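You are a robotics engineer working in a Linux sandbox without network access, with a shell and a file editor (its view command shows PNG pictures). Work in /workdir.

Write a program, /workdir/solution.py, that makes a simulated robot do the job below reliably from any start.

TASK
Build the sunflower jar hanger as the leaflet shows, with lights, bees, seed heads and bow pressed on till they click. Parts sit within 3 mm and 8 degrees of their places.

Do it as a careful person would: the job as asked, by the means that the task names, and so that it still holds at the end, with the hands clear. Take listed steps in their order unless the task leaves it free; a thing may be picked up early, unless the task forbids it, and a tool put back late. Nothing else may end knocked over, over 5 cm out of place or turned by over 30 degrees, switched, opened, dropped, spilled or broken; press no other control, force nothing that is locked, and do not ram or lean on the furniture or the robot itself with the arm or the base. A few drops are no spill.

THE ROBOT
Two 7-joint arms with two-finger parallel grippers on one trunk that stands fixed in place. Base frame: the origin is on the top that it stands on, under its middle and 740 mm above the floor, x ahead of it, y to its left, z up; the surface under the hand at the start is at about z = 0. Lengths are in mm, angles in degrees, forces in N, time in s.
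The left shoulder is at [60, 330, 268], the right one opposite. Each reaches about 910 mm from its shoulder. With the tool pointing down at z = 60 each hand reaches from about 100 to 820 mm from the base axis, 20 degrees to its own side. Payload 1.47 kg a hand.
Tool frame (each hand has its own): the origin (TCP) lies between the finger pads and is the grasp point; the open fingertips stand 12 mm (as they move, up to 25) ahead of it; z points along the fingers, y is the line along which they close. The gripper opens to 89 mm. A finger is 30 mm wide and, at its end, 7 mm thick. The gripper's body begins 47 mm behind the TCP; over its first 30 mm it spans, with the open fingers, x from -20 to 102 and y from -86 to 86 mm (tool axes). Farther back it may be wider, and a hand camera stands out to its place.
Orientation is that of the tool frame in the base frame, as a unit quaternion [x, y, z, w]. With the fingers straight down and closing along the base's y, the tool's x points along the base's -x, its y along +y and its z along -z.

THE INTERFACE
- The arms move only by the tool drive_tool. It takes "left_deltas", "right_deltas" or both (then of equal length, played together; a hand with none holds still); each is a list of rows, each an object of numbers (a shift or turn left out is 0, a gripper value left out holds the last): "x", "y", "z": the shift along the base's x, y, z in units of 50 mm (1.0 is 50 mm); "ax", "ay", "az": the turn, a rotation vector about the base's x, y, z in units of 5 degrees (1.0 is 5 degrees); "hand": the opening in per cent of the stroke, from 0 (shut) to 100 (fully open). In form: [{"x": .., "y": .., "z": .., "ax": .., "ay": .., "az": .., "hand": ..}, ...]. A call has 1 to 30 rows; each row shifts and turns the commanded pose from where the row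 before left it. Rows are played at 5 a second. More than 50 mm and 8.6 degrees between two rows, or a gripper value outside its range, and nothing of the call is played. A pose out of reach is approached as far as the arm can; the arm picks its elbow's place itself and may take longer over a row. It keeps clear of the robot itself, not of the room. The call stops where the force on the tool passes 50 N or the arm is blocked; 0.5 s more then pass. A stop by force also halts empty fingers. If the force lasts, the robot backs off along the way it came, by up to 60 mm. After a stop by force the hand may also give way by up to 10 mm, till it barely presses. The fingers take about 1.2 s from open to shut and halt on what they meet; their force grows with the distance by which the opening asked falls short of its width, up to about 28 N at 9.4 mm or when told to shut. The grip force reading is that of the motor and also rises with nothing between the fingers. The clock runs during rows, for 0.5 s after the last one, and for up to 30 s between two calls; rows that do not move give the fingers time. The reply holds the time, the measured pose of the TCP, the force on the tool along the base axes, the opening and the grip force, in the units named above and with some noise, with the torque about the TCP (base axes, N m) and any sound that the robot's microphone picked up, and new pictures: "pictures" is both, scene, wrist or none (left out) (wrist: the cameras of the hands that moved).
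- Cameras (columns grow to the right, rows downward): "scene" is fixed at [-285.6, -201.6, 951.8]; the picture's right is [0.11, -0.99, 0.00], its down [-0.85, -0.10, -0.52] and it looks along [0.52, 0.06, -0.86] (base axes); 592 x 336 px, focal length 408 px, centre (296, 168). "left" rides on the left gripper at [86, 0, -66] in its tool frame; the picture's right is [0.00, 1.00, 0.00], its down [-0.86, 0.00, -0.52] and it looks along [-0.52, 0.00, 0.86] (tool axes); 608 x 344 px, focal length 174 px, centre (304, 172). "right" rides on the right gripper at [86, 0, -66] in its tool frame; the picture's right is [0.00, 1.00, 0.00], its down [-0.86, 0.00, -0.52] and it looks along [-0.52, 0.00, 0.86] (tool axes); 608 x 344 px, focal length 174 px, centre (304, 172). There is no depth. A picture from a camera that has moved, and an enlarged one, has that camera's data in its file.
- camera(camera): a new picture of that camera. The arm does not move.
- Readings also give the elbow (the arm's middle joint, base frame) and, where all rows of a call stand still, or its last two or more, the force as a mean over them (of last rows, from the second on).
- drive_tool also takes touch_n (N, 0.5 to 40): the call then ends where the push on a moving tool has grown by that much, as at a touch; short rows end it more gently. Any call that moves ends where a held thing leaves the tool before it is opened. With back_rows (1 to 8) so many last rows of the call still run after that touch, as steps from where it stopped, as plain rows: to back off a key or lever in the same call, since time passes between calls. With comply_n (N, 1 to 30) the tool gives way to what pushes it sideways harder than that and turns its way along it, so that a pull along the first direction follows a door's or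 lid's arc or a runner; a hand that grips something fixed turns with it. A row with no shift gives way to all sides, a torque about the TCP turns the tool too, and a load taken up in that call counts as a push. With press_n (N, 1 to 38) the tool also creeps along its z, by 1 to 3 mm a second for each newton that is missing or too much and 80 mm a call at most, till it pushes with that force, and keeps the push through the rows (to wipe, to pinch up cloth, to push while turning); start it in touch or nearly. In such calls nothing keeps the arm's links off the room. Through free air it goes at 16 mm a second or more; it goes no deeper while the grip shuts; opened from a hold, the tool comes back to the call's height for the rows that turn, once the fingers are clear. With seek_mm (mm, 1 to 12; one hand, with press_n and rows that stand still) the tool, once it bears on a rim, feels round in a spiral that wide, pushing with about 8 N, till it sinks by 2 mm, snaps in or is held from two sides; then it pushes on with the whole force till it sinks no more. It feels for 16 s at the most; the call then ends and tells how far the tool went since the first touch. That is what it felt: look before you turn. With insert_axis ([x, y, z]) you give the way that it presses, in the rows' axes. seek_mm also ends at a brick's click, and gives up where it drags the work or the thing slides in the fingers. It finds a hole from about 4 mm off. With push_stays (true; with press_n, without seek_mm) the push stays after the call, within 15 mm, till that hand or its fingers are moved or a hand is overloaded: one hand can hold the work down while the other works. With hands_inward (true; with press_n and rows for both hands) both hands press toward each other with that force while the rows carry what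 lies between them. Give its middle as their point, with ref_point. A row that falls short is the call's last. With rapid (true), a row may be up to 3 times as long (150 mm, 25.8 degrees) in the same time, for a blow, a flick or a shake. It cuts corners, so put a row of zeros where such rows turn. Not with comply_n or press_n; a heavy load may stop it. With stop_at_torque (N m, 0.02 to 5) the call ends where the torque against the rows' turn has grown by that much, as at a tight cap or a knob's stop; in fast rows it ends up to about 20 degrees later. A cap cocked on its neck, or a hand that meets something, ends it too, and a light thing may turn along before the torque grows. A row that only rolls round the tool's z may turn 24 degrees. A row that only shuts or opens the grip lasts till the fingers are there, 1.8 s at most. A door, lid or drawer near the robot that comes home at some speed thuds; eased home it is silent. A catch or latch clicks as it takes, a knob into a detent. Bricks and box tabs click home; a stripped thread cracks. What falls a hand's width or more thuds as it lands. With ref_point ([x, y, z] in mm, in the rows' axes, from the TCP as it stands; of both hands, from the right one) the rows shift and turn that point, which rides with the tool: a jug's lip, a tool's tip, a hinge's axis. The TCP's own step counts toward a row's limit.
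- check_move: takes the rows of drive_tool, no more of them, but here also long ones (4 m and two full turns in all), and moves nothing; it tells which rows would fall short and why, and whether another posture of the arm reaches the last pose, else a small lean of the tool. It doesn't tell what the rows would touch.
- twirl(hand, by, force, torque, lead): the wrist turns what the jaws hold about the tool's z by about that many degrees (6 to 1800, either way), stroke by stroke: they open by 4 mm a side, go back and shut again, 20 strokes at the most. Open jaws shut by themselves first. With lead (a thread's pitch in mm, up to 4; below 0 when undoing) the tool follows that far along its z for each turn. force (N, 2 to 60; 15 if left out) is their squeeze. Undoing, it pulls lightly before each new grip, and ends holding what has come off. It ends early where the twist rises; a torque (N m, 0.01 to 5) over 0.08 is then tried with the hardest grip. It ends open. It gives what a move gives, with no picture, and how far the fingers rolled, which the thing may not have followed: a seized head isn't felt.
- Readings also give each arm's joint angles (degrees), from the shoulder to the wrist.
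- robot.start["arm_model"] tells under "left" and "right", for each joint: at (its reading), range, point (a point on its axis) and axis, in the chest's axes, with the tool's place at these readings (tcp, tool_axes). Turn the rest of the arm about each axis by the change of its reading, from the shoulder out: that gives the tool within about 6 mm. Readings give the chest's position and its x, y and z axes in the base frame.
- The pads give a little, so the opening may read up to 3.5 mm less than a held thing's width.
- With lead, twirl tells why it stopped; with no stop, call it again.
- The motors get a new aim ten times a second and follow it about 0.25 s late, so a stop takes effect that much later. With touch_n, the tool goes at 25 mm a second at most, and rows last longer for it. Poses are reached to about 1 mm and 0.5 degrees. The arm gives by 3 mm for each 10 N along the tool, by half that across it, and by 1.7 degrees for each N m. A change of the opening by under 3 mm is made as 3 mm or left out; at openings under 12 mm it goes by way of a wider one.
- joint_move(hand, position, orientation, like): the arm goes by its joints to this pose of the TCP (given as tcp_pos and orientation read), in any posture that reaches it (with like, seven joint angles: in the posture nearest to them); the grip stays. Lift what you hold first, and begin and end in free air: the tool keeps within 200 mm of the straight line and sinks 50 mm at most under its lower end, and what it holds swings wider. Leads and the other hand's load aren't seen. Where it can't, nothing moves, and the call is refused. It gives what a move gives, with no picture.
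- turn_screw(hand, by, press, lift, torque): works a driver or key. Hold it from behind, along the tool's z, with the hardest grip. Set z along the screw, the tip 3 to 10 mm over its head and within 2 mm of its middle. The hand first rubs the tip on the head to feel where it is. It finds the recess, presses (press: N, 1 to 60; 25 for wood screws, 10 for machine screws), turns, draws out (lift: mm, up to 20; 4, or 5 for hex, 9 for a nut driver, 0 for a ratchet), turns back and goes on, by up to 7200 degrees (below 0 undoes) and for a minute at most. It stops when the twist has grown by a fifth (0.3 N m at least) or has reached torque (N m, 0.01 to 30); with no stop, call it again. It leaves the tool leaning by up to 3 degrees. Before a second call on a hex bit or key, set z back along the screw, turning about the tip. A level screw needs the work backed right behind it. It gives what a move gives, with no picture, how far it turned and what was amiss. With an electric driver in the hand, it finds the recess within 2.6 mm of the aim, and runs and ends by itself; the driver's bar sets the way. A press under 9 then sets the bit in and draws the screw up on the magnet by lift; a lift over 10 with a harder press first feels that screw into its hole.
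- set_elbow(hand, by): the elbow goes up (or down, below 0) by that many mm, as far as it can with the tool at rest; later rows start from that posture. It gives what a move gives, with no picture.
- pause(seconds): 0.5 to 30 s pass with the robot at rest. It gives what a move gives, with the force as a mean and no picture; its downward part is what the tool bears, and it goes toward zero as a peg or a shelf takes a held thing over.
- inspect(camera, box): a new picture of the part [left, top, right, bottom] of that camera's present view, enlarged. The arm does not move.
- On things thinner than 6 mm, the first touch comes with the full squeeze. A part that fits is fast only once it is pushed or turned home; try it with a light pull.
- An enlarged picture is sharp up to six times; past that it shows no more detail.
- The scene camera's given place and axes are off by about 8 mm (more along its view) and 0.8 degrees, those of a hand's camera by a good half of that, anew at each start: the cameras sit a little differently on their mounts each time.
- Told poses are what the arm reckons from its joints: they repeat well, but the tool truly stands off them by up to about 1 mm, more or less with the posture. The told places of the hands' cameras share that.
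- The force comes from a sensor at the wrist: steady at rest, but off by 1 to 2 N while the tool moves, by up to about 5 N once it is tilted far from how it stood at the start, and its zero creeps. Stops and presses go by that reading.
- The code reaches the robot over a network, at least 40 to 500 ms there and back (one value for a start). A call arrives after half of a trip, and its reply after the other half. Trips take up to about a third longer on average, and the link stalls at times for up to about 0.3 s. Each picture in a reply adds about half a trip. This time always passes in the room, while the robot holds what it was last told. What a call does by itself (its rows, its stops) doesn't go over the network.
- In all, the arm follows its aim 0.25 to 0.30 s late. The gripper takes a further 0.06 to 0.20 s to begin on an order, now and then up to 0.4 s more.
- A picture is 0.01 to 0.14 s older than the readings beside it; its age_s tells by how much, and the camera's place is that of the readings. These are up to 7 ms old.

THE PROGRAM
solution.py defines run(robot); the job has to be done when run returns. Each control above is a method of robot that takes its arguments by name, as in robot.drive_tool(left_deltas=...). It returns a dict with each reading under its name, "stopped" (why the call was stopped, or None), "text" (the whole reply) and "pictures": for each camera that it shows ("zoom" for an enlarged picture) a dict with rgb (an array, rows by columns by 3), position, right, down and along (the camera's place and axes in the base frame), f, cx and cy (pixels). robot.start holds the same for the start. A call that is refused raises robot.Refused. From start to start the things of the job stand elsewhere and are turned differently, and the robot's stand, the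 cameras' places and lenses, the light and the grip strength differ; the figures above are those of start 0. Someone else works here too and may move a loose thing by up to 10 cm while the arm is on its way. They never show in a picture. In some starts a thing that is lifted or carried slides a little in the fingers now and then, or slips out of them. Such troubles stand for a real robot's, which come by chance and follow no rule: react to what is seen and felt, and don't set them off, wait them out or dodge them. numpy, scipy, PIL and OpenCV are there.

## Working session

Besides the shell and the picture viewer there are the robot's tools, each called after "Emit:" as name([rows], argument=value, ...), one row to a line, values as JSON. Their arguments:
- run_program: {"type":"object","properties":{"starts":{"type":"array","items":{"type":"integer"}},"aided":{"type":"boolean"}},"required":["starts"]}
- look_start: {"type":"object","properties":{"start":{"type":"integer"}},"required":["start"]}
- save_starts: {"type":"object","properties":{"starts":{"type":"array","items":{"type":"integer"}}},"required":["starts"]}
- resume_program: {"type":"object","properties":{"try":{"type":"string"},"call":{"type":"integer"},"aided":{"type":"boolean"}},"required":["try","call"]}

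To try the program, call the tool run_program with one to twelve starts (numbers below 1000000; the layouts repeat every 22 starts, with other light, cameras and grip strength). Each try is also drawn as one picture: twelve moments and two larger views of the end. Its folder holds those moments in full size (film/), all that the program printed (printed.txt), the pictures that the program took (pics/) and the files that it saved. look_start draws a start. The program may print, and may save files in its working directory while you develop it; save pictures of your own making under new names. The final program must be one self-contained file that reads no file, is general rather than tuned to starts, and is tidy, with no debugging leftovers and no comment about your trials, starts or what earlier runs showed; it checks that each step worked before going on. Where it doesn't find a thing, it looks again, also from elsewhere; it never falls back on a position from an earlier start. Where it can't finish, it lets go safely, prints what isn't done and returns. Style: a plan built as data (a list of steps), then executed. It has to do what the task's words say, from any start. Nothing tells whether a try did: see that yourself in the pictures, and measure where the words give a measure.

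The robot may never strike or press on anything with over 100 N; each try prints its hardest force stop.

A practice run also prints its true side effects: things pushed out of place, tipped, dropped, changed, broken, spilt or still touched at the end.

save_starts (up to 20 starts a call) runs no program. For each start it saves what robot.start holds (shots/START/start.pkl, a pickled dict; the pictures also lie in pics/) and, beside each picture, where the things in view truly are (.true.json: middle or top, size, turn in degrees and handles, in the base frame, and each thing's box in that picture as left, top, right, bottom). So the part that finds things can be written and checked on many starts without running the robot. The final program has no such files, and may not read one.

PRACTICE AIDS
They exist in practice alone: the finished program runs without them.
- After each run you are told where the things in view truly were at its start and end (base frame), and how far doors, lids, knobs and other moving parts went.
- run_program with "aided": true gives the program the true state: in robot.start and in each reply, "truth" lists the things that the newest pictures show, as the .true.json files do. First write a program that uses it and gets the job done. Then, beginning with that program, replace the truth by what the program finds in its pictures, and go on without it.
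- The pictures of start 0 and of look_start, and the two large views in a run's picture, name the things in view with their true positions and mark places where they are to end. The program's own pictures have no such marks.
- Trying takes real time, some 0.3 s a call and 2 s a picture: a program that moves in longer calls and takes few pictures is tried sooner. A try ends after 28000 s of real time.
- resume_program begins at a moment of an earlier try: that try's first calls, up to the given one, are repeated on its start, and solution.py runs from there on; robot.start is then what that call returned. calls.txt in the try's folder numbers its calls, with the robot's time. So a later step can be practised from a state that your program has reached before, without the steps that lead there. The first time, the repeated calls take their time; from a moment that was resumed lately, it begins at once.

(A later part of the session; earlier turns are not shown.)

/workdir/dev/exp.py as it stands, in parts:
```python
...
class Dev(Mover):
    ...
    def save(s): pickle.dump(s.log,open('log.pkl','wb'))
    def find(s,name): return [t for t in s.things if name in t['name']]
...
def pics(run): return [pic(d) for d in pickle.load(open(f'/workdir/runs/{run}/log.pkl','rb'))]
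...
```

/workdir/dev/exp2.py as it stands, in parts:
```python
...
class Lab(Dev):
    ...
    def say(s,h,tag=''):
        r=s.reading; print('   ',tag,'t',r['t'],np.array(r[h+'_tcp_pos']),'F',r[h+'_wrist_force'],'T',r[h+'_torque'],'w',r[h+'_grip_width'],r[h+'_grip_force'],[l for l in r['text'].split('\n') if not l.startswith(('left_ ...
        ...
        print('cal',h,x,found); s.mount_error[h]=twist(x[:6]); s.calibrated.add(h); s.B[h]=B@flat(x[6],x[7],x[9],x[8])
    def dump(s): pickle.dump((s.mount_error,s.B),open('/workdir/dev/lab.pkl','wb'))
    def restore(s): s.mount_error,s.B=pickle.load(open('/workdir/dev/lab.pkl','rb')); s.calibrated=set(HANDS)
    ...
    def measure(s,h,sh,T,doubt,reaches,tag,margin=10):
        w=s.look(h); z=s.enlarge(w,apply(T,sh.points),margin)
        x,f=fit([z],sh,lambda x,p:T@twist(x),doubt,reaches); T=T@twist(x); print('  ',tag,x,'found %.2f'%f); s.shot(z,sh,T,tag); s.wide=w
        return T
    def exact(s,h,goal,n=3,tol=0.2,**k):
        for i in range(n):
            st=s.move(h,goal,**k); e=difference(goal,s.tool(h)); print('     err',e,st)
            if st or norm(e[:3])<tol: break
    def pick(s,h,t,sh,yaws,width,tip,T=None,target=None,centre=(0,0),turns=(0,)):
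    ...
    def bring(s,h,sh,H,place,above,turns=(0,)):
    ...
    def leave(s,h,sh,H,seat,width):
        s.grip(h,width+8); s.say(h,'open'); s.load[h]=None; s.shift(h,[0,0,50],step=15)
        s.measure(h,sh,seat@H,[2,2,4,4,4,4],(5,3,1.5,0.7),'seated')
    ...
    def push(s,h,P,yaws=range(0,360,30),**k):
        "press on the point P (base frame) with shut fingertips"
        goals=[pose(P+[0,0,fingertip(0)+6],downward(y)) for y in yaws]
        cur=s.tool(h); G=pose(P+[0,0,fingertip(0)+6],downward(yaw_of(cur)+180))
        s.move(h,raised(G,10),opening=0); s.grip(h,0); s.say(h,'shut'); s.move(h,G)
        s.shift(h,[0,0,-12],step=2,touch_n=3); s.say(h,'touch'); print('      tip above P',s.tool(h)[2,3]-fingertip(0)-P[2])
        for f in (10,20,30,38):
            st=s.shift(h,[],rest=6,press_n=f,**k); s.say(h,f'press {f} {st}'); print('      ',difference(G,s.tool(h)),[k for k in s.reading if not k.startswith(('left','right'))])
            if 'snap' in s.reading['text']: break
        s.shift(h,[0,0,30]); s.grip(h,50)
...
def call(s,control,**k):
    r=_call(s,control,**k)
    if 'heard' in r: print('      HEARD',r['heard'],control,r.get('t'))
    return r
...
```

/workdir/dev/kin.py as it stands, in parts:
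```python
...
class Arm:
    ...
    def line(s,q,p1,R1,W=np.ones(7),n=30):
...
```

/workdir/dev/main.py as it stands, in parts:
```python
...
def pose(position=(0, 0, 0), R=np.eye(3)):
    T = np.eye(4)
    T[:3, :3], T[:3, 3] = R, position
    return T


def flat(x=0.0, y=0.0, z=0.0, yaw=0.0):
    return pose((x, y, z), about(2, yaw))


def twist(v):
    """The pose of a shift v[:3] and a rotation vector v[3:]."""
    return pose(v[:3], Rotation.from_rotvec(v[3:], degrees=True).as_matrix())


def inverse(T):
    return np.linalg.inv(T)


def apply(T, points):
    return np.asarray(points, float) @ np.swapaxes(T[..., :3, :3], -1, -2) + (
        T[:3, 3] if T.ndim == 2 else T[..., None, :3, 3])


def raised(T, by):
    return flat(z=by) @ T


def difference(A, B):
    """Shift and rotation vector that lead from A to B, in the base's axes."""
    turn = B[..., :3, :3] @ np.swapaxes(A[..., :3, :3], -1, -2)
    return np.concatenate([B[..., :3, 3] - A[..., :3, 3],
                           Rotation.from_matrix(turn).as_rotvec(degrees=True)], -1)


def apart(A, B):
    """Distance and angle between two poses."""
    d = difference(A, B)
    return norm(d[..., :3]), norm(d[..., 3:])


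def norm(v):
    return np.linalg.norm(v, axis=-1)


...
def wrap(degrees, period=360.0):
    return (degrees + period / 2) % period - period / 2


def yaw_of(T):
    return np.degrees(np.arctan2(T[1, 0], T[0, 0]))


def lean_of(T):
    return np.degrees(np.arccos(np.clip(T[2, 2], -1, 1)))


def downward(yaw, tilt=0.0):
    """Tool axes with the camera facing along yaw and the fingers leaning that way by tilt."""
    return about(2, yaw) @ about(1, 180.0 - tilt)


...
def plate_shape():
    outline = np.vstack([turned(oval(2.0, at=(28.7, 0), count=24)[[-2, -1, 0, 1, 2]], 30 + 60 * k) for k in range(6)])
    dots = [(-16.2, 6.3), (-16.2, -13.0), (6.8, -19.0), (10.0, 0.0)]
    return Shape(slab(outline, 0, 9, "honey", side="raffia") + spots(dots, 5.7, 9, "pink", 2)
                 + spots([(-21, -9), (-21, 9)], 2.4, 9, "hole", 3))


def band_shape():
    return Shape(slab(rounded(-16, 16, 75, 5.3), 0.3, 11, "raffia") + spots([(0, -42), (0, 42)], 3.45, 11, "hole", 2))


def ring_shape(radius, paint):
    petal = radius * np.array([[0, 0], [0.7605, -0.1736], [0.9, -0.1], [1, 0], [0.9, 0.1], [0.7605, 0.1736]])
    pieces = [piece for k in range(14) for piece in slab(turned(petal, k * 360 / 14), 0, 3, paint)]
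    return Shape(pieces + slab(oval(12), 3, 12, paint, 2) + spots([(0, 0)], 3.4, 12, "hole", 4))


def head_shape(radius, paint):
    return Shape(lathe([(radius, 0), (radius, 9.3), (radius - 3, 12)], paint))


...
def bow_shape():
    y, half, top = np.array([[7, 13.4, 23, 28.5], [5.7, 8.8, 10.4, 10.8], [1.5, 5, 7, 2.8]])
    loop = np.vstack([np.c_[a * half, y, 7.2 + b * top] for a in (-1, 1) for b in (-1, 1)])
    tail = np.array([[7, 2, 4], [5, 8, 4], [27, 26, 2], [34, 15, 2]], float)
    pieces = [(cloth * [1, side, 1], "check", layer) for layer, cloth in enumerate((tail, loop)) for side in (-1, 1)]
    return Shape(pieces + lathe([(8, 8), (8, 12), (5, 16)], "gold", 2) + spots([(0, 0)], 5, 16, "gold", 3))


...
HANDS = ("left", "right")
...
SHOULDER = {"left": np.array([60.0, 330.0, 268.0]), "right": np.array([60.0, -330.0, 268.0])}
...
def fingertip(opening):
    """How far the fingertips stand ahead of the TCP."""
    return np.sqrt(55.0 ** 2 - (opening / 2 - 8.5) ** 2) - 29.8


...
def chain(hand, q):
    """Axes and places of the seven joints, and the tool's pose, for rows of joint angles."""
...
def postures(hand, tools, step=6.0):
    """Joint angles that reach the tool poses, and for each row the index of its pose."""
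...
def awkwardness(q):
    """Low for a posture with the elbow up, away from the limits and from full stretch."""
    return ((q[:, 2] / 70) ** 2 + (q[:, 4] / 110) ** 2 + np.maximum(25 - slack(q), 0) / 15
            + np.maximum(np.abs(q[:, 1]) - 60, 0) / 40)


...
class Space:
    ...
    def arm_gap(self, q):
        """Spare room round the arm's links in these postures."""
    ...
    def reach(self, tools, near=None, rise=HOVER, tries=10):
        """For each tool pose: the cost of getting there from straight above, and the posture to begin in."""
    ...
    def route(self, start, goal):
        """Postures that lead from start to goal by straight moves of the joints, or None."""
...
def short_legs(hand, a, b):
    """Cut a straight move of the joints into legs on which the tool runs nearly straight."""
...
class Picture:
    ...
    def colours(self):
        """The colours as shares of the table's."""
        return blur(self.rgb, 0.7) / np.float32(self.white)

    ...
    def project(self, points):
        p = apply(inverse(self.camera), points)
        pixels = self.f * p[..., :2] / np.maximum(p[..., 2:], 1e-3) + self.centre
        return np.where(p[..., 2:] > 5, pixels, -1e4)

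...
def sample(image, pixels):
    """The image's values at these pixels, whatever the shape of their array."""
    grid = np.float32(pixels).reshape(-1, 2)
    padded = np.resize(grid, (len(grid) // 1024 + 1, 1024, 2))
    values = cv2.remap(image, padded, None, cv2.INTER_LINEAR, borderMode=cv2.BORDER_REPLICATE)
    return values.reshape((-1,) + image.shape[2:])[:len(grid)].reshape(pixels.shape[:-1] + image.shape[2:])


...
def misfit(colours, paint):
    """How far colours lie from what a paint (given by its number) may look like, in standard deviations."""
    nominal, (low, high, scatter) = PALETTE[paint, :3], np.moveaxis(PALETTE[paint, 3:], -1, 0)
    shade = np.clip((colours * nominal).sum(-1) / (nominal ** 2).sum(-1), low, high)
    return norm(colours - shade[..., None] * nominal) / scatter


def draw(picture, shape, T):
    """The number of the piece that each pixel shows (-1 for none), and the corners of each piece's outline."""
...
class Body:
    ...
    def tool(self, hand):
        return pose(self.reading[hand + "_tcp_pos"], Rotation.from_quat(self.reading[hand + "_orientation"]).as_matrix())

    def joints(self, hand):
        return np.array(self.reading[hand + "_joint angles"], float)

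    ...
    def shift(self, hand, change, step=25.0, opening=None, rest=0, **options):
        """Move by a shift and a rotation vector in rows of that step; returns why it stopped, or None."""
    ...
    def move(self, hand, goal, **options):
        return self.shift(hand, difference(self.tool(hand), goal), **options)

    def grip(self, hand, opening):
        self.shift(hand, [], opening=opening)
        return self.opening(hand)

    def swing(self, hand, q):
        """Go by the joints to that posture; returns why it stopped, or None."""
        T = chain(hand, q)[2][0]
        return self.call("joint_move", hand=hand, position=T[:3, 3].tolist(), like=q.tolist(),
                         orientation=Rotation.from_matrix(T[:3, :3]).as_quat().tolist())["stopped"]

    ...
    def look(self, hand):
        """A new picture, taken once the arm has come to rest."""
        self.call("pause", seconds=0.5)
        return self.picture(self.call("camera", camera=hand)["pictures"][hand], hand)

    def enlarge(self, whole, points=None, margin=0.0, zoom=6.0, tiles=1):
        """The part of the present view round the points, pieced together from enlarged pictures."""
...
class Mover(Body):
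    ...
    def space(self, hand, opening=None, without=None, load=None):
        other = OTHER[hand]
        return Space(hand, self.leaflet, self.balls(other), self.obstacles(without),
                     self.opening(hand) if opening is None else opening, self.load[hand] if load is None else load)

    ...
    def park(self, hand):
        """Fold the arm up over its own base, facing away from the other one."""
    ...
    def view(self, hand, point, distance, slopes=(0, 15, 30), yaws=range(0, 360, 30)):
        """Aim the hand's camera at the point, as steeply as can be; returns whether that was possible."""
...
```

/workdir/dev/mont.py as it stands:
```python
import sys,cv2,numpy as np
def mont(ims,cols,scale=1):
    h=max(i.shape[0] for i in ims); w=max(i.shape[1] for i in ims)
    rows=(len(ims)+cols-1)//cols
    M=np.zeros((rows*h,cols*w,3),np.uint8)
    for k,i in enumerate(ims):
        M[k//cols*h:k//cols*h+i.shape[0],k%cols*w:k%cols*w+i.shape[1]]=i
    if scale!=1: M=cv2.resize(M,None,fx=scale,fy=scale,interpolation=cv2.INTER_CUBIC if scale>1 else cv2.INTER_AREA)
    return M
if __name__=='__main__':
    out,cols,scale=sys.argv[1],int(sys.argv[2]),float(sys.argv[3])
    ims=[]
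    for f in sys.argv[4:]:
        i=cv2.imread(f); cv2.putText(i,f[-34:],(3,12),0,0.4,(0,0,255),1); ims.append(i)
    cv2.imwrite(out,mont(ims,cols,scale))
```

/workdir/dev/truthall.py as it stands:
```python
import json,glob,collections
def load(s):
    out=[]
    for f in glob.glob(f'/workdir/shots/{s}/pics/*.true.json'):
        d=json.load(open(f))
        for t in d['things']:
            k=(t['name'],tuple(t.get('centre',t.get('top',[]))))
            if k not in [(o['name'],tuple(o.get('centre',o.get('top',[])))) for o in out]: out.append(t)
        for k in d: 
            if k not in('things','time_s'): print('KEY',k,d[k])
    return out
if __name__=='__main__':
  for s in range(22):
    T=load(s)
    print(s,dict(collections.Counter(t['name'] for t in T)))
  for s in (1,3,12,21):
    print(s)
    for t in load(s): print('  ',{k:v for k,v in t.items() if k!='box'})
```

```bash
cd /workdir
cat >> dev/exp2.py <<'E'
def push(s,h,P):
    cur=s.tool(h); G=pose(P+[0,0,fingertip(0)+6],downward(yaw_of(cur)+180))
    s.move(h,raised(G,10),opening=0); s.grip(h,0); s.move(h,G)
    s.shift(h,[0,0,-12],step=2,touch_n=3); s.say(h,'touch'); print('      tip above P',s.tool(h)[2,3]-fingertip(0)-P[2])
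    st=s.shift(h,[],rest=8,press_n=38,comply_n=3); s.say(h,f'press {st}'); print('      ',difference(G,s.tool(h)),'tip above P',s.tool(h)[2,3]-fingertip(0)-P[2])
    s.shift(h,[0,0,45]); s.grip(h,60)
def put(s,h,sh,H,place,above,width,turns=(0,),force=4):
    seat,H=s.bring(h,sh,H,place,above,turns)
    s.exact(h,raised(seat,above+5),1); s.exact(h,raised(seat,above+2),1)
    st=s.shift(h,[0,0,-above-5],step=1.5,touch_n=force); s.say(h,'in'); print('     off',difference(seat,s.tool(h)))
    s.leave(h,sh,H,seat,width); return seat@H
Lab.push=push; Lab.put=put
E
cat > solution.py <<'E'
import sys,time,traceback; sys.path.insert(0,'/workdir/dev')
from exp2 import *
def run(robot):
    d=Lab(robot); d.restore(); t0=time.time(); d.parked.add('right')
    for t in [d.find('light')[4],d.find('bee')[1],d.find('red')[0]]: d.things.remove(t)
    try:
        h='left'; d.shift(h,[0,0,50])
        sh=plate_shape(); t=d.find('plate')[0]
        assert d.view(h,np.array(t['centre']),200); w=d.look(h); z=d.enlarge(w,apply(flat(*t['centre'][:2]),sh.points),10); best=[]
        for k in range(12):
            T0=flat(*t['centre'][:2],0,t['yaw']+30*k); x,f=fit([z],sh,lambda x,p:T0@flat(x[0],x[1],0,x[2]),[4,4,4],(4,2,1)); best.append((round(float(f),2),T0@flat(x[0],x[1],0,x[2])))
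        print([b[0] for b in best]); T=max(best,key=lambda b:b[0])[1]
        H=d.pick(h,t,sh,[30,90,150,210,270,330],54,1.8,T=T,target=d.B[h]@flat(-82,-52,12))
        d.put(h,sh,H,flat(-82,-52,12),9,54); d.shift(h,[0,0,40])
        sh=band_shape()
        H=d.pick(h,d.find('band')[0],sh,[90,270],32,1.8)
        d.put(h,sh,H,flat(-139,0,12),17,32,(0,180)); d.shift(h,[0,0,40])
        sh=bow_shape()
        H=d.pick(h,d.find('bow')[0],sh,[90,270],22,6,target=d.B[h]@flat(-139,42,23))
        T=d.put(h,sh,H,flat(-139,42,23),6,22)
        d.push(h,apply(T,[0,0,16]))
        d.measure(h,sh,T,[2,2,4,4,4,4],(5,3,1.5,0.7),'seated')
        d.park(h); h='right'
        sh=ring_shape(36,'orange'); t=d.find('small orange')[0]
        H=d.pick(h,t,sh,np.arange(14)*360/14,24,5)
        d.put(h,sh,H,flat(90,-32,22),31,24,np.arange(14)*360/14); d.shift(h,[0,0,40])
        sh=head_shape(14,'brown')
        H=d.pick(h,d.find('brown')[0],sh,range(0,360,45),28,1.8)
        T=d.put(h,sh,H,flat(90,-32,46),7,28,range(0,360,45))
        d.push(h,apply(T,[0,0,12]))
        d.measure(h,sh,T,[2,2,4,4,4,4],(5,3,1.5,0.7),'seated')
    finally: d.save(); print('real',time.time()-t0,'sim',d.reading['t'])
E
```

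```text
(no output)
```

Emit:
resume_program(try="011_start1", call=237, aided=true)

```text
start 1: the program crashed; ended at 424 s after 126 calls; force stops 0; side effects: jar small orange is still touched; picture: runs/013_start1/film.png
truly, at the start (base frame, mm): jar shaped board middle [287.0, -195.0, 27.0], turned -94.0 degrees; wooden leaf middle [579.0, -492.0, 5.0], turned 87.0 degrees; wooden leaf middle [360.0, -567.0, 5.0], turned 175.0 degrees; wooden leaf middle [607.0, -681.0, 5.0], turned -30.0 degrees; large orange petal ring middle [190.0, -546.0, 6.0], turned -101.0 degrees; large yellow petal ring middle [470.0, -547.0, 6.0], turned -93.0 degrees; small orange petal ring middle [327.0, -694.0, 6.0], turned 91.0 degrees; small yellow petal ring middle [679.0, -507.0, 6.0], turned 163.0 degrees; raffia band middle [266.0, 64.0, 6.0], turned -93.0 degrees; welcome plate middle [457.0, 156.0, 5.0], turned -179.0 degrees; peg light middle [453.0, 276.0, 6.0], turned 34.0 degrees; peg light middle [209.0, 100.0, 6.0], turned 100.0 degrees; peg light middle [524.0, 230.0, 6.0], turned 59.0 degrees; peg light middle [573.0, 127.0, 6.0], turned 148.0 degrees; peg light middle [317.0, 209.0, 6.0], turned 116.0 degrees; resin bee middle [578.0, 215.0, 7.0], turned -160.0 degrees
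truly, at the end (base frame, mm): jar shaped board middle [288.0, -194.0, 27.0], turned -94.0 degrees; wooden leaf middle [579.0, -492.0, 5.0], turned 87.0 degrees; wooden leaf middle [360.0, -567.0, 5.0], turned 175.0 degrees; wooden leaf middle [607.0, -681.0, 5.0], turned -30.0 degrees; large orange petal ring middle [190.0, -546.0, 6.0], turned -101.0 degrees; large yellow petal ring middle [470.0, -547.0, 6.0], turned -93.0 degrees; small orange petal ring middle [327.0, -693.0, 66.0], turned 91.0 degrees; small yellow petal ring middle [679.0, -507.0, 6.0], turned 163.0 degrees; raffia band middle [296.0, -64.0, 18.0], turned -93.0 degrees; welcome plate middle [241.0, -118.0, 17.0], turned -3.0 degrees; peg light middle [453.0, 276.0, 6.0], turned 34.0 degrees; peg light middle [209.0, 100.0, 6.0], turned 100.0 degrees; peg light middle [524.0, 230.0, 6.0], turned 59.0 degrees; peg light middle [573.0, 127.0, 6.0], turned 148.0 degrees; peg light middle [374.0, -153.0, 21.0], turned -152.0 degrees; resin bee middle [578.0, 215.0, 7.0], turned -160.0 degrees
ive_tool 396.8
    press None t 396.8 [338.8 -69.6  63.2] F [-2.2, 2.7, 37.8] T [0.07, 0.14, 0.05] w 0.0 22.1 ['heard: snap']
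       [ 0.87 -1.53 -5.98 -0.03 -0.69 -0.09] tip above P 0.021940417388009337
   seated [-0.87 -1.05  1.49  0.94  1.75 -0.86] found 0.54
pick small orange petal ring [0.62 0.76 0.9  1.04 1.19 1.32 1.46 1.6  2.09 0.88 0.45 0.42 0.44 0.48]
   table [ 0.29  1.04 -0.93  0.02  0.02 -0.05] found 0.83
     err [ 0.24 -0.18  0.11  0.24 -0.09 -0.03] None
    down t 416.1 [ 326.2 -693.9   30.2] F [0.1, -0.3, 0.4] T [0.06, 0.0, 0.0] w 35.7 0.0 []
    shut t 417.7 [ 326.3 -693.9   30.4] F [0.1, -0.4, 0.4] T [0.06, -0.01, 0.01] w 23.4 27.4 []
   gripped [ 0.13  0.04 -0.91  0.06 -0.04  0.03] found 0.81
   nominal->gripped [ 0.38  0.27  1.22  0.16  0.2  -0.06]
    up t 421.7 [ 326.3 -693.5   90.5] F [0.2, -0.3, -0.2] T [0.06, 0.0, 0.0] w 23.4 28.1 []
   lifted [ 0.13 -0.15 -0.18  0.33  0.04 -0.06] found 0.77
bring [4.59 4.59 4.63 4.66 4.7  4.71 4.84  inf 5.29 4.87 4.91 5.   4.77 4.62]
real 118.52300906181335 sim 422.9
Traceback (most recent call last):
  File "solution.py", line 26, in run
    d.put(h,sh,H,flat(90,-32,22),31,24,np.arange(14)*360/14); d.shift(h,[0,0,40])
    ~~~~~^^^^^^^^^^^^^^^^^^^^^^^^^^^^^^^^^^^^^^^^^^^^^^^^^^^
  File "/workdir/dev/exp2.py", line 104, in put
    seat,H=s.bring(h,sh,H,place,above,turns)
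           ~~~~~~~^^^^^^^^^^^^^^^^^^^^^^^^^^
  File "/workdir/dev/exp2.py", line 47, in bring
    s.travel(h,q[k]); s.move(h,raised(goals[k],10))
    ~~~~~~~~^^^^^^^^
  File "/workdir/dev/main.py", line 958, in travel
    stopped = self.swing(hand, leg)
  File "/workdir/dev/main.py", line 872, in swing
    return self.call("joint_move", hand=hand, position=T[:3, 3].tolist(), like=q.tolist(),
           ~~~~~~~~~^^^^^^^^^^^^^^^^^^^^^^^^^^^^^^^^^^^^^^^^^^^^^^^^^^^^^^^^^^^^^^^^^^^^^^
  File "/workdir/dev/exp2.py", line 93, in call
    r=_call(s,control,**k)
  File "/workdir/dev/main.py", line 828, in call
    raise Trouble(f"{control} was refused: {refusal}") from None
main.Trouble: joint_move was refused: it found no way there; nothing moved
```

```bash
cd /workdir; head -76 runs/013_start1/printed.txt | cut -c1-200; cd runs/013_start1; ls o* | tr '\n' ' '; python3 ../../dev/mont.py ../../v/tmp.png 4 0.6 o0[2456]* o08* o1[0-9]* o2[012]*
```

```text
[0.12, 0.44, 0.11, 0.43, 0.14, 0.43, 0.11, 0.43, 0.12, 0.77, 0.12, 0.45]
pick welcome plate [1.9  0.82 0.49 0.35 1.87 1.47]
   table [-0.67 -0.07 -0.15 -0.03  0.02  0.12] found 0.82
     err [-0.3   0.31 -0.9   0.16  0.04 -0.14] None
     err [ 0.1  -0.79  0.6  -0.41 -0.03  0.38] None
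    down t 295.1 [456.5 154.8  24.4] F [0.0, -0.1, 0.2] T [0.01, 0.0, 0.02] w 64.8 0.0 []
    shut t 297.2 [456.4 154.9  24.4] F [0.0, 0.0, 0.4] T [0.0, 0.01, 0.02] w 53.2 27.4 []
   gripped [-0.48  0.56  0.04  0.02 -0.02  0.61] found 0.79
   nominal->gripped [ 0.61 -0.28  0.56 -0.18  0.39 -0.23]
    up t 300.5 [456.5 155.3  85. ] F [-0.1, 0.0, 0.1] T [-0.01, -0.02, 0.01] w 53.2 26.9 []
   lifted [ 0.19 -0.26 -0.6  -0.01 -0.13  0.02] found 0.77
bring [0.87]
   above [-0.27 -0.5   0.07 -0.35  0.55 -0.09] found 0.74
   board [-0.86  0.63 -0.34 -0.02  0.08  0.2 ] 0.59 target [ 240.27 -118.63   11.8 ]
   board [-0.74  0.88  0.03 -0.02  0.02  0.25] 0.64 target [ 240.43 -118.79   12.08]
   board [-0.85  0.64 -0.34 -0.05  0.12  0.18] 0.61 target [ 240.3  -118.64   11.88]
     err [-0.12  0.5   0.13  0.12 -0.    0.11] None
     err [ 0.28 -1.1  -0.27  0.12 -0.    0.11] None
    in t 314.5 [ 241.  -118.9   36.3] F [-0.2, 0.4, 0.7] T [-0.03, -0.01, 0.02] w 53.2 27.0 ["stopped in row 10 (left hand): the force on the tool changed by as much as was asked; the commanded pose n
     off [ 0.68 -0.7  -0.17  0.12 -0.    0.11]
    open t 315.6 [ 241.  -118.9   36.2] F [0.0, 0.0, 0.3] T [0.01, 0.01, 0.03] w 62.3 0.0 []
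   seated [ 0.38  0.87  0.15 -0.19  0.08  0.06] found 0.84
pick raffia band [1.39 0.97]
   table [ 0.05 -0.14  0.59 -0.06  0.    0.05] found 0.85
     err [0.75 0.14 0.01 0.23 0.11 0.08] None
     err [-0.65  0.24  0.01 -0.34  0.12 -0.49] None
    down t 329.6 [265.2  64.2  26.5] F [-0.1, 0.0, 0.2] T [-0.01, 0.0, 0.02] w 44.4 0.0 []
    shut t 331.1 [265.2  64.3  26.4] F [0.3, 0.5, 1.1] T [-0.06, -0.14, 0.04] w 31.5 27.8 []
   gripped [-0.62  0.32  0.38 -0.18  0.13 -0.19] found 0.88
   nominal->gripped [ 1.03 -0.58 -0.37  0.47 -0.07 -0.3 ]
    up t 334.4 [265.1  64.4  86.1] F [0.0, 0.2, -0.1] T [-0.03, 0.01, 0.01] w 31.5 27.8 []
   lifted [ 0.47  0.4  -0.03  0.12 -0.04 -0.03] found 0.93
bring [0.44 1.1 ]
   above [ 0.05  0.05  0.24  0.06 -0.02 -0.05] found 0.86
   board [ 0.05  0.81  0.4  -0.08 -0.03  0.07] 0.68 target [296.14 -64.81  12.29]
   board [ 0.66  0.36  0.39 -0.01 -0.   -0.18] 0.72 target [296.24 -65.43  12.34]
   board [ 0.01  0.81  0.47 -0.1  -0.01  0.09] 0.69 target [296.11 -64.77  12.41]
     err [ 0.45 -0.4  -0.92  0.08  0.08 -0.12] None
     err [-0.85  1.3  -0.32  0.19  0.19 -0.12] None
    in t 348.2 [295.4 -65.1  38.3] F [-0.3, 0.4, 0.9] T [-0.04, -0.06, 0.02] w 31.5 27.6 ["stopped in row 15 (left hand): the force on the tool changed by as much as was asked; the commanded pose now 
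     off [ 0.25 -0.2  -0.12  0.07 -0.03 -0.12]
    open t 349.6 [295.2 -64.9  38.2] F [0.0, 0.1, 0.1] T [-0.01, 0.01, 0.01] w 39.5 0.0 []
   seated [-0.21  0.02  0.78  0.62 -0.23  0.31] found 0.83
pick bow [1.37 1.67]
   table [ 0.24 -0.25 -0.07 -0.01 -0.02  0.65] found 0.52
     err [ 0.09  0.21  0.46 -0.25 -0.06  0.45] None
     err [ 0.09 -0.29 -0.54  0.22 -0.26 -0.2 ] None
    down t 364.3 [265.4 154.   30.6] F [0.3, 0.2, 0.2] T [-0.05, 0.05, 0.02] w 33.6 0.0 []
    shut t 365.9 [265.4 153.9  30.6] F [0.0, 0.0, 0.3] T [-0.02, 0.02, 0.02] w 12.2 27.6 []
   gripped [ 0.56  0.97  0.48  1.31 -0.29  0.95] found 0.21
   nominal->gripped [-0.74 -0.83 -1.03  0.51 -1.57 -1.15]
    up t 369.1 [265.  153.7  91.4] F [0.1, 0.1, 0.0] T [-0.02, 0.02, 0.01] w 12.2 28.3 []
   lifted [ 0.64  1.1  -1.22  0.85  3.    2.78] found 0.34
bring [1.52]
   above [-1.65 -0.22 -0.79  0.61 -1.74 -2.66] found 0.57
   board [ 0.87 -0.36 -0.51  0.07 -0.08 -0.13] 0.66 target [337.94 -68.06  22.64]
   board [ 0.95 -0.28 -0.42  0.01 -0.02  0.04] 0.57 target [337.63 -68.03  22.85]
   board [ 0.88 -0.35 -0.52  0.08 -0.08 -0.11] 0.64 target [337.91 -68.06  22.64]
     err [ 0.47 -0.07  0.4   0.14 -0.03  0.23] None
     err [-0.83  0.03 -0.3  -0.21 -0.02 -0.11] None
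    in t 384.9 [337.3 -67.5  59.7] F [0.0, 0.5, 0.5] T [-0.06, 0.0, 0.02] w 18.5 27.4 ["stopped in row 5 (left hand): the force on the tool changed by as much as was asked; the commanded pose now lies
     off [-0.73  0.03  5.   -0.09 -0.02 -0.11]
    open t 386.2 [337.5 -66.6  59.7] F [-0.3, 0.1, 0.2] T [-0.03, -0.05, 0.02] w 29.7 0.2 []
   seated [-0.63  0.17  1.59 -0.09  2.06 -1.84] found 0.54
    touch t 394.3 [338.6 -68.7  64.9] F [0.0, 0.0, 0.4] T [-0.01, 0.01, 0.02] w 0.0 21.6 ["stopped in row 4 (left hand): the force on the tool changed by as much as was asked; the commanded pose now l
      tip above P 1.7219404173880122
      HEARD snap drive_tool 396.8
    press None t 396.8 [338.8 -69.6  63.2] F [-2.2, 2.7, 37.8] T [0.07, 0.14, 0.05] w 0.0 22.1 ['heard: snap']
       [ 0.87 -1.53 -5.98 -0.03 -0.69 -0.09] tip above P 0.021940417388009337
   seated [-0.87 -1.05  1.49  0.94  1.75 -0.86] found 0.54
pick small orange petal ring [0.62 0.76 0.9  1.04 1.19 1.32 1.46 1.6  2.09 0.88 0.45 0.42 0.44 0.48]
   table [ 0.29  1.04 -0.93  0.02  0.02 -0.05] found 0.83
     err [ 0.24 -0.18  0.11  0.24 -0.09 -0.03] None
    down t 416.1 [ 326.2 -693.9   30.2] F [0.1, -0.3, 0.4] T [0.06, 0.0, 0.0] w 35.7 0.0 []
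    shut t 417.7 [ 326.3 -693.9   30.4] F [0.1, -0.4, 0.4] T [0.06, -0.01, 0.01] w 23.4 27.4 []
   gripped [ 0.13  0.04 -0.91  0.06 -0.04  0.03] found 0.81
o01_table.png o02_gripped.png o03_lifted.png o04_above.png o05_board.png o06_seated.png o07_table.png o08_gripped.png o09_lifted.png o10_above.png o11_board.png o12_seated.png o13_table.png o14_gripped.png o15_lifted.png o16_above.png o17_board.png o18_seated.png o19_seated.png o20_table.png o21_gripped.png o22_lifted.png 
```

View /workdir/v/tmp.png

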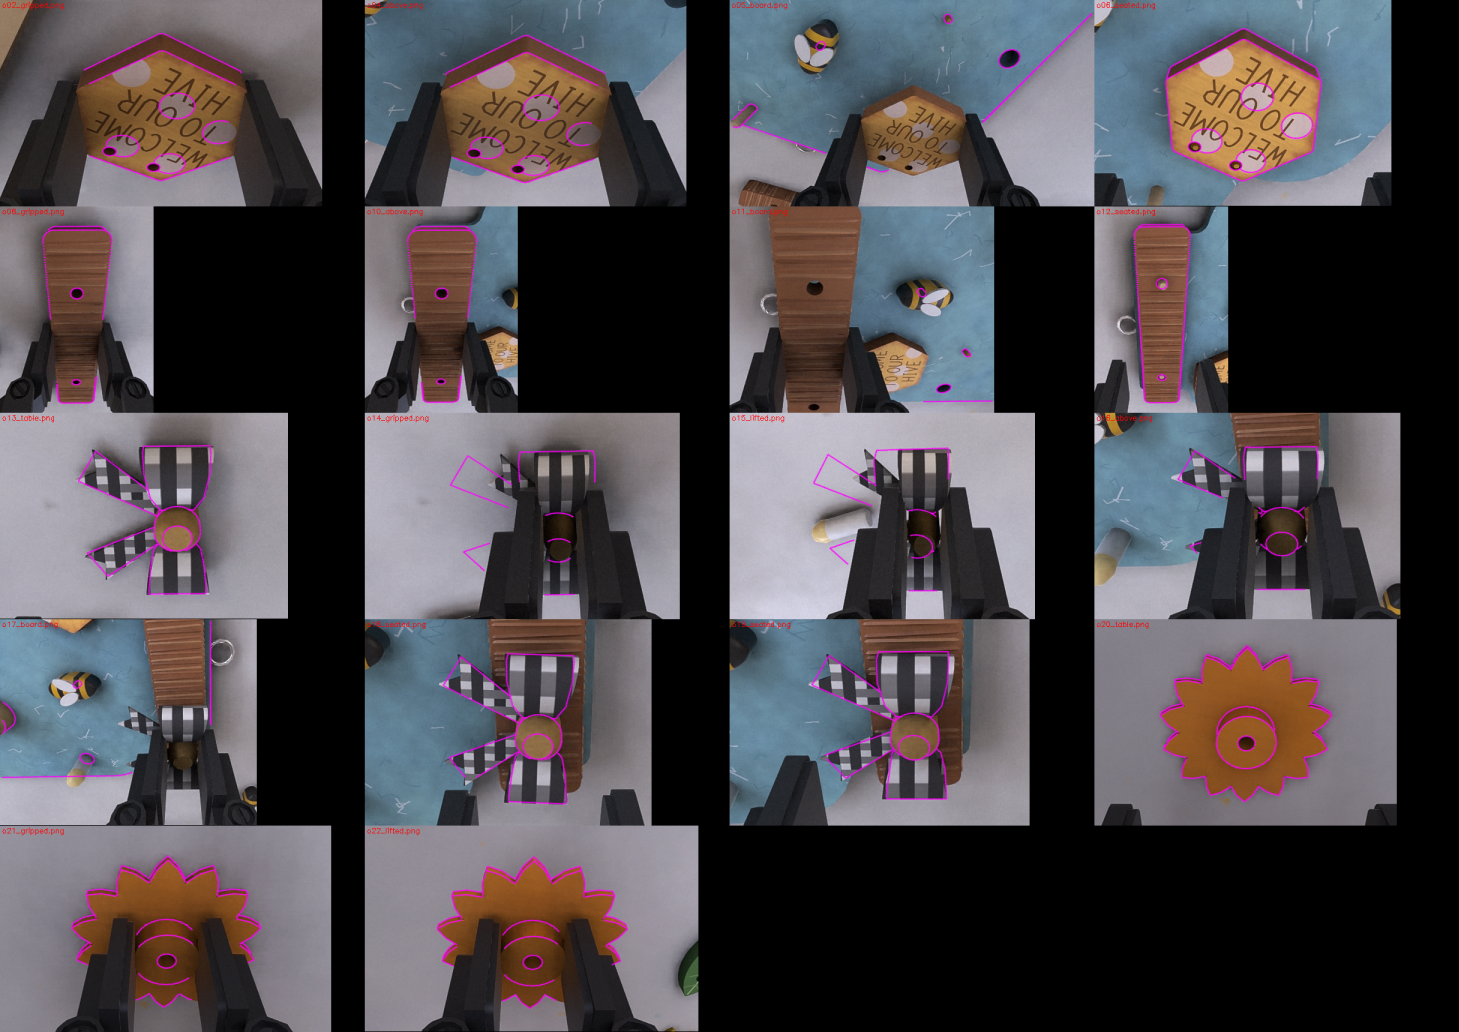

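```bash
cd /workdir
cat > /tmp/t.py <<'E'
import sys; sys.path.insert(0,'/workdir/dev')
from exp2 import *
P=pics('013_start1'); p=P[-1]; print(p.tag)
class R: start=p.read
d=Lab(R); d.restore(); h='right'
q0=d.joints(h); print(q0, d.joints('left'))
sh=ring_shape(36,'orange'); H=inverse(d.tool(h))@flat(327,-693,60,91)
d.things=[t for t in d.things if 'small orange' not in t['name']]
d.load[h]=np.c_[apply(H,sh.points[::25]),np.full(len(sh.points[::25]),3.)]
goals=[raised(d.B[h]@flat(90,-32,22)@flat(yaw=a)@inverse(H),36) for a in np.arange(14)*360/14]
print(goals[0][:3,3])
c,q=d.space(h).reach(goals,q0,rise=40); print(np.c_[c,q,awkwardness(q),d.space(h).arm_gap(q)])
way=d.space(h).route(q0,q[np.argmin(c)])
for a,b in zip(way,way[1:]):
    for l in short_legs(h,a,b): print(l,chain(h,l)[2][0,:3,3])
qq,ii=postures(h,np.array(goals[:1])); print(np.c_[qq,awkwardness(qq),d.space(h).arm_gap(qq)])
E
python3 /tmp/t.py; tail -5 runs/013_start1/calls.txt
```

```text
lifted
[-47.6   8.6  -6.2 131.4   1.7  40.2 111.1] [ -66.3  -20.1   -2.9  115.1   -1.    84.9 -125.9]
[ 248.86 -291.46   88.5 ]
[[   4.63  -73.96  -47.59   58.47  156.36 -135.02  -62.3   119.65    2.23   21.  ]
 [   4.64  -60.21  -33.47   52.66  153.87 -146.97  -52.87  111.04    2.35   21.  ]
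 [   4.67  -58.61  -32.56   51.7   153.82 -147.98  -52.24   86.76    2.36   21.  ]
 [   4.71  -56.97  -31.59   50.65  153.78 -149.04  -51.62   62.46    2.36   21.  ]
 [   4.74  -55.35  -30.59   49.55  153.71 -150.14  -51.04   38.14    2.37   21.  ]
 [   4.77   86.35  -36.55  -53.36  154.93  143.96  -54.59  104.12    2.29   21.  ]
 [   5.09   87.56  -37.9   -54.05  155.16  142.83  -55.39   79.82    2.28   10.77]
 [    inf    0.      0.      0.      0.      0.      0.      0.      3.67   21.  ]
 [   5.37  -59.66  -32.71   51.53  154.07 -147.47  -52.58  -69.13    2.34    9.76]
 [   4.92   87.56  -37.67  -54.65  154.79  143.07  -55.41    1.89    2.3    21.  ]
 [   4.97   89.    -38.74  -55.43  154.87  142.01  -56.22  -22.36    2.29   21.  ]
 [   5.05   94.41  -44.39  -57.65  155.81  137.32  -60.13  -41.31    2.24   21.  ]
 [   4.82  -85.49  -65.22   61.45  159.11 -125.08  -76.34  155.61    2.62   16.21]
 [   4.67  -75.29  -48.97   58.93  156.55 -134.03  -63.42  143.77    2.23   21.  ]]
[-60.78 -19.5   26.14 143.88 -66.66 -11.05 115.38] [ 531.35 -524.32  310.24]
[ -67.37  -33.54   42.31  150.12 -100.84  -36.68  117.52] [ 465.87 -328.56  229.91]
[ -73.96  -47.59   58.47  156.36 -135.02  -62.3   119.65] [ 248.86 -291.46  128.5 ]
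[[ -67.76   70.32  109.81  163.42  114.54  -76.82  -93.      4.3    15.54]
 [  87.57   82.14 -108.88  164.56 -110.38  -87.13   93.      5.12    2.48]
 [  85.7   -24.48  -58.99  155.89  147.85  -42.23 -135.      2.52   21.  ]
 [  90.03  -28.36  -61.25  156.71  143.22  -44.37 -129.      2.51   21.  ]
 [  93.93  -32.76  -63.1   157.63  138.56  -47.06 -123.      2.51   21.  ]
 [  97.59  -37.82  -64.69  158.64  133.85  -50.45 -117.      2.51   21.  ]
 [ 101.13  -43.75  -66.14  159.73  129.09  -54.75 -111.      2.52   21.  ]
 [ 104.67  -50.84  -67.52  160.9   124.29  -60.26 -105.      2.53   21.  ]
 [ 108.32  -59.5   -68.87  162.13  119.43  -67.42  -99.      2.56   21.  ]
 [ 112.24  -70.32  -70.19  163.42  114.54  -76.82  -93.      2.84   15.54]
 [ -92.43  -82.14   71.12  164.56 -110.38  -87.13   93.      3.73    2.48]
 [ -88.13  -68.9    69.92  163.22 -115.29  -75.2    99.      2.8    16.93]
 [ -84.27  -58.46   68.61  161.94 -120.18  -66.19  105.      2.55   21.  ]
 [ -80.65  -50.07   67.29  160.71 -125.03  -59.32  111.      2.53   21.  ]
 [ -77.14  -43.19   65.94  159.56 -129.83  -54.02  117.      2.52   21.  ]
 [ -73.63  -37.41   64.52  158.48 -134.58  -49.87  123.      2.51   21.  ]
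 [ -70.    -32.45   62.95  157.48 -139.28  -46.6   129.      2.51   21.  ]
 [ -66.11  -28.14   61.12  156.58 -143.94  -44.01  135.      2.51   21.  ]
 [ -61.8   -24.32   58.88  155.77 -148.56  -41.94  141.      2.53   21.  ]
 [ -48.4  -105.58   69.54  173.23   71.2   107.77  -51.      3.69  -32.19]
 [  73.18 -108.21  -69.8   173.02  -72.12  110.75   57.      3.78  -29.19]]
358 419.4 s inspect
359 421.7 s drive_tool
360 422.9 s pause
361 423.1 s camera
362 423.5 s inspect
```

```bash
cd /workdir; cat > solution.py <<'E'
import sys,time,traceback; sys.path.insert(0,'/workdir/dev')
from exp2 import *
def run(robot):
    d=Lab(robot); d.restore(); t0=time.time(); h='right'
    d.call('pause',seconds=0.5)
    q0=d.joints(h); q1=np.array([-73.96,-47.59,58.47,156.36,-135.02,-62.3,119.65])
    for f in (0.2,0.3,0.35,0.4,0.45,0.5,0.55,0.6,0.65,0.7,0.8,0.9,1.0):
        q=q0+f*(q1-q0); t=d.reading['t']
        try:
            st=d.swing(h,q); print(f,'ok',st,q,d.joints(h)-q,'dt %.1f'%(d.reading['t']-t))
        except Trouble as e: print(f,q,e); continue
        try: d.swing(h,q0)
        except Trouble as e: print('   back',e); break
E
```

```text
(no output)
```

Emit:
resume_program(try="013_start1", call=362, aided=true)

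```text
start 1: the program ran to its end; ended at 445 s after 13 calls; force stops 0; side effects: none; picture: runs/014_start1/film.png
truly, at the start (base frame, mm): jar shaped board middle [287.0, -195.0, 27.0], turned -94.0 degrees; wooden leaf middle [579.0, -492.0, 5.0], turned 87.0 degrees; wooden leaf middle [360.0, -567.0, 5.0], turned 175.0 degrees; wooden leaf middle [607.0, -681.0, 5.0], turned -30.0 degrees; large orange petal ring middle [190.0, -546.0, 6.0], turned -101.0 degrees; large yellow petal ring middle [470.0, -547.0, 6.0], turned -93.0 degrees; small orange petal ring middle [327.0, -694.0, 6.0], turned 91.0 degrees; small yellow petal ring middle [679.0, -507.0, 6.0], turned 163.0 degrees; raffia band middle [266.0, 64.0, 6.0], turned -93.0 degrees; welcome plate middle [457.0, 156.0, 5.0], turned -179.0 degrees; peg light middle [453.0, 276.0, 6.0], turned 34.0 degrees; peg light middle [209.0, 100.0, 6.0], turned 100.0 degrees; peg light middle [524.0, 230.0, 6.0], turned 59.0 degrees; peg light middle [573.0, 127.0, 6.0], turned 148.0 degrees; peg light middle [317.0, 209.0, 6.0], turned 116.0 degrees; resin bee middle [578.0, 215.0, 7.0], turned -160.0 degrees
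truly, at the end (base frame, mm): jar shaped board middle [287.0, -193.0, 27.0], turned -93.0 degrees; wooden leaf middle [579.0, -492.0, 5.0], turned 87.0 degrees; wooden leaf middle [360.0, -567.0, 5.0], turned 175.0 degrees; wooden leaf middle [607.0, -681.0, 5.0], turned -30.0 degrees; large yellow petal ring middle [470.0, -547.0, 6.0], turned -93.0 degrees; small orange petal ring middle [383.0, -738.0, 6.0], turned 111.0 degrees; small yellow petal ring middle [679.0, -507.0, 6.0], turned 163.0 degrees; raffia band middle [294.0, -63.0, 18.0], turned -93.0 degrees; welcome plate middle [239.0, -118.0, 17.0], turned -3.0 degrees; peg light middle [453.0, 276.0, 6.0], turned 34.0 degrees; peg light middle [209.0, 100.0, 6.0], turned 100.0 degrees; peg light middle [524.0, 230.0, 6.0], turned 59.0 degrees; peg light middle [573.0, 127.0, 6.0], turned 148.0 degrees; peg light middle [373.0, -151.0, 21.0], turned -152.0 degrees; resin bee middle [578.0, 215.0, 7.0], turned -160.0 degrees; resin bee middle [304.0, -133.0, 20.0], turned 87.0 degrees
0.2 ok None [-52.47  -2.56   6.41 136.47 -25.8   19.46 113.29] [ 11.47   0.06 -11.61   0.03  -1.1    0.04   0.61] dt 2.3
0.3 ok stopped (right hand): the held thing left the tool; the commanded pose is now the measured one [-55.16  -8.19  12.92 138.96 -39.46   9.24 114.09] [ 5.46  7.39 -8.22 -5.96 12.46 17.16  1.31] dt 1.6
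0.35 ok None [-56.5  -11.    16.17 140.2  -46.28   4.13 114.48] [-0.3  -0.2   0.43 -0.   -0.12  0.07  0.32] dt 1.9
0.4 ok None [-57.84 -13.82  19.43 141.44 -53.11  -0.98 114.88] [-2.86 -0.28  2.77  0.06  0.31 -0.62  0.02] dt 2.0
0.45 ok None [-59.19 -16.63  22.68 142.69 -59.93  -6.09 115.28] [ 0.59 -0.07 -0.38  0.31  1.43 -0.01 -1.68] dt 2.3
0.5 ok None [-60.53 -19.45  25.93 143.93 -66.76 -11.2  115.68] [-1.07 -0.05  0.87 -0.13 -0.84 -0.6   0.92] dt 2.5
   back joint_move was refused: it found no way there; nothing moved
```

```bash
cd /workdir; cat > /tmp/t.py <<'E'
import sys; sys.path.insert(0,'/workdir/dev')
from exp2 import *
h='right'
q0=np.array([-47.6,8.6,-6.2,131.4,1.7,40.2,111.1]); q1=np.array([-73.96,-47.59,58.47,156.36,-135.02,-62.3,119.65])
for f in (0.3,0.4,0.45,0.5,0.6,1):
    T=chain(h,np.linspace(q0,q0+f*(q1-q0),21))[2]; p=T[:,:3,3]
    print(f,'bulge',norm(p-np.linspace(p[0],p[-1],21)).max().round(),'zmin',p[:,2].min().round(),'ends',p[0],p[-1],'turn',apart(T[0],T[-1]),'tilt',lean_of(T[-1]))
E
python3 /tmp/t.py; cat runs/014_start1/calls.txt | tail -14
```

```text
0.3 bulge 32.0 zmin 90.0 ends [ 326.66 -693.19   90.43] [ 466.93 -673.24  252.  ] turn (np.float64(214.89552999873487), np.float64(62.95496770582091)) tilt 137.5134839822071
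0.4 bulge 57.0 zmin 90.0 ends [ 326.66 -693.19   90.43] [ 508.75 -608.9   293.82] turn (np.float64(285.7074299303679), np.float64(84.06416562386983)) tilt 127.7247262492612
0.45 bulge 73.0 zmin 90.0 ends [ 326.66 -693.19   90.43] [ 522.98 -568.28  305.71] turn (np.float64(316.99664315327817), np.float64(94.39464357801012)) tilt 124.50330951300487
0.5 bulge 90.0 zmin 90.0 ends [ 326.66 -693.19   90.43] [ 531.34 -524.34  310.25] turn (np.float64(344.56631560582935), np.float64(104.49184402747957)) tilt 122.63715810026343
0.6 bulge 130.0 zmin 90.0 ends [ 326.66 -693.19   90.43] [ 527.49 -435.01  296.34] turn (np.float64(386.5100018576048), np.float64(123.70677321035109)) tilt 123.44548015992022
1 bulge 317.0 zmin 90.0 ends [ 326.66 -693.19   90.43] [ 248.88 -291.48  128.52] turn (np.float64(410.94190172467836), np.float64(175.32288609670582)) tilt 179.74327665577673
361 420.9 s camera
362 421.2 s inspect
363 422.5 s pause
364 424.8 s joint_move
365 427.1 s joint_move
366 428.7 s joint_move
367 430.2 s joint_move
368 432.1 s joint_move
369 433.9 s joint_move
370 435.9 s joint_move
371 437.9 s joint_move
372 440.2 s joint_move
373 442.3 s joint_move
374 444.8 s joint_move
```

```bash
cd /workdir
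cat > /tmp/t.py <<'E'
import sys; sys.path.insert(0,'/workdir/dev')
from exp import *
for s in range(22):
    T=truthall.load(s); out=[]
    for t in T:
        c=np.array(t['centre'][:2]); dl,dr=[norm(c-SHOULDER[h][:2]) for h in HANDS]; d=min(dl,dr); h='left' if dl<dr else 'right'
        rad=np.degrees(np.arctan2(*(c-SHOULDER[h][:2])[::-1]))
        if d>660 or d<200 or 'board' in t['name']: out.append('%s(%d,%d) %s%d rel%d'%(t['name'].replace('petal ring','').replace('jar shaped ','').replace('wooden ',''),*c,h[0],d,wrap(t['yaw']-rad,180) if 'board' not in t['name'] else t['yaw']))
    print(s,len(T),'; '.join(out))
E
python3 /tmp/t.py
```

```text
0 16 board(281,-212) r250 rel-131; leaf(729,-403) r672 rel55; large yellow (837,-364) r777 rel-71; small orange (762,-477) r717 rel42; peg light(32,195) l137 rel88
1 16 board(287,-195) r264 rel-94
2 16 board(339,-184) r314 rel-90; leaf(157,-212) r152 rel8
3 16 board(364,-181) r338 rel-45; leaf(731,-509) r694 rel39; large yellow (782,-282) r723 rel15; small yellow (850,-440) r797 rel63; resin bee(41,160) l171 rel47; resin bee(175,-342) r115 rel47
4 16 board(377,-175) r352 rel-45; large yellow (834,-352) r774 rel51; raffia band(217,-305) r158 rel55
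5 16 board(362,-189) r333 rel-90; leaf(140,-206) r147 rel-51; peg light(197,237) l165 rel-80
6 16 board(361,-200) r327 rel-91; leaf(200,-271) r151 rel56
7 16 board(348,-193) r318 rel-90; leaf(176,-316) r116 rel-82
8 16 board(322,-145) r320 rel-177
9 16 board(384,-215) r343 rel-81; leaf(167,-199) r169 rel38
10 16 board(279,-208) r250 rel-95; peg light(215,292) l159 rel54
11 16 board(285,-238) r243 rel-89; peg light(147,241) l124 rel-25; peg light(223,248) l182 rel-89
12 16 board(253,-134) r275 rel179; leaf(177,-367) r122 rel70; peg light(253,310) l194 rel-24
13 16 board(343,-191) r315 rel-90; leaf(142,-260) r107 rel72
14 16 board(341,-189) r314 rel-89; leaf(215,-412) r175 rel45
15 16 board(348,-207) r313 rel-89; large orange (94,-473) r146 rel-47; welcome plate(130,-168) r176 rel82; peg light(162,337) l102 rel-84
16 16 board(321,-202) r290 rel88; peg light(224,267) l175 rel-14
17 16 board(343,-191) r315 rel-90; leaf(188,-400) r145 rel-18; peg light(237,324) l177 rel69
18 16 board(316,270) l262 rel-174
19 16 board(326,-197) r297 rel-92; leaf(153,-501) r194 rel22
20 16 board(295,-167) r285 rel174; leaf(150,-478) r173 rel69; large yellow (209,-376) r155 rel9
21 16 board(356,-209) r319 rel-91
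```

```bash
cd /workdir; df -h . | tail -1; du -sh runs shots
cat > /tmp/t.py <<'E'
import sys; sys.path.insert(0,'/workdir/dev')
from exp2 import *
from mont import mont
P=pics('013_start1')
p=[p for p in P if p.tag=='seated'][0]
T=flat(240.3,-118.64,12,-93.5); sh=plate_shape()
x,f=fit([p],sh,lambda x,p:T@twist(x),[3,3,1,1,1,3],(4,2,1,.7)); T=T@twist(x); print(x,f)
g=np.mgrid[-35:35:0.1,-35:35:0.1].transpose(2,1,0)
im=sample(p.rgb,p.project(apply(T,np.dstack([g,np.full(g.shape[:2],9.)]).reshape(-1,3))).reshape(700,700,2))[...,::-1].copy()
for k in range(0,700,50): cv2.line(im,(k,0),(k,700),(255,0,0),1); cv2.line(im,(0,k),(700,k),(255,0,0),1)
cv2.imwrite('/workdir/v/tmp.png',im)
p=[p for p in P if p.tag=='table'][-1]; sh=ring_shape(36,'orange'); T=flat(327,-693.5,0,91)
l=draw(p,sh,T)[0]; c=p.colours[(l>=0)&(sh.paints[l]==10)]; print(np.median(c,0),np.percentile(misfit(c,10),[50,80,95]))
E
python3 /tmp/t.py
```

```text
/dev/vda        252G  2.1G   80G   3% /
443M	runs
60M	shots
[ 0.39  0.89  0.04 -0.21  0.18  0.27] 0.84362876
[1.07 0.66 0.24] [0.39 0.53 3.15]
```

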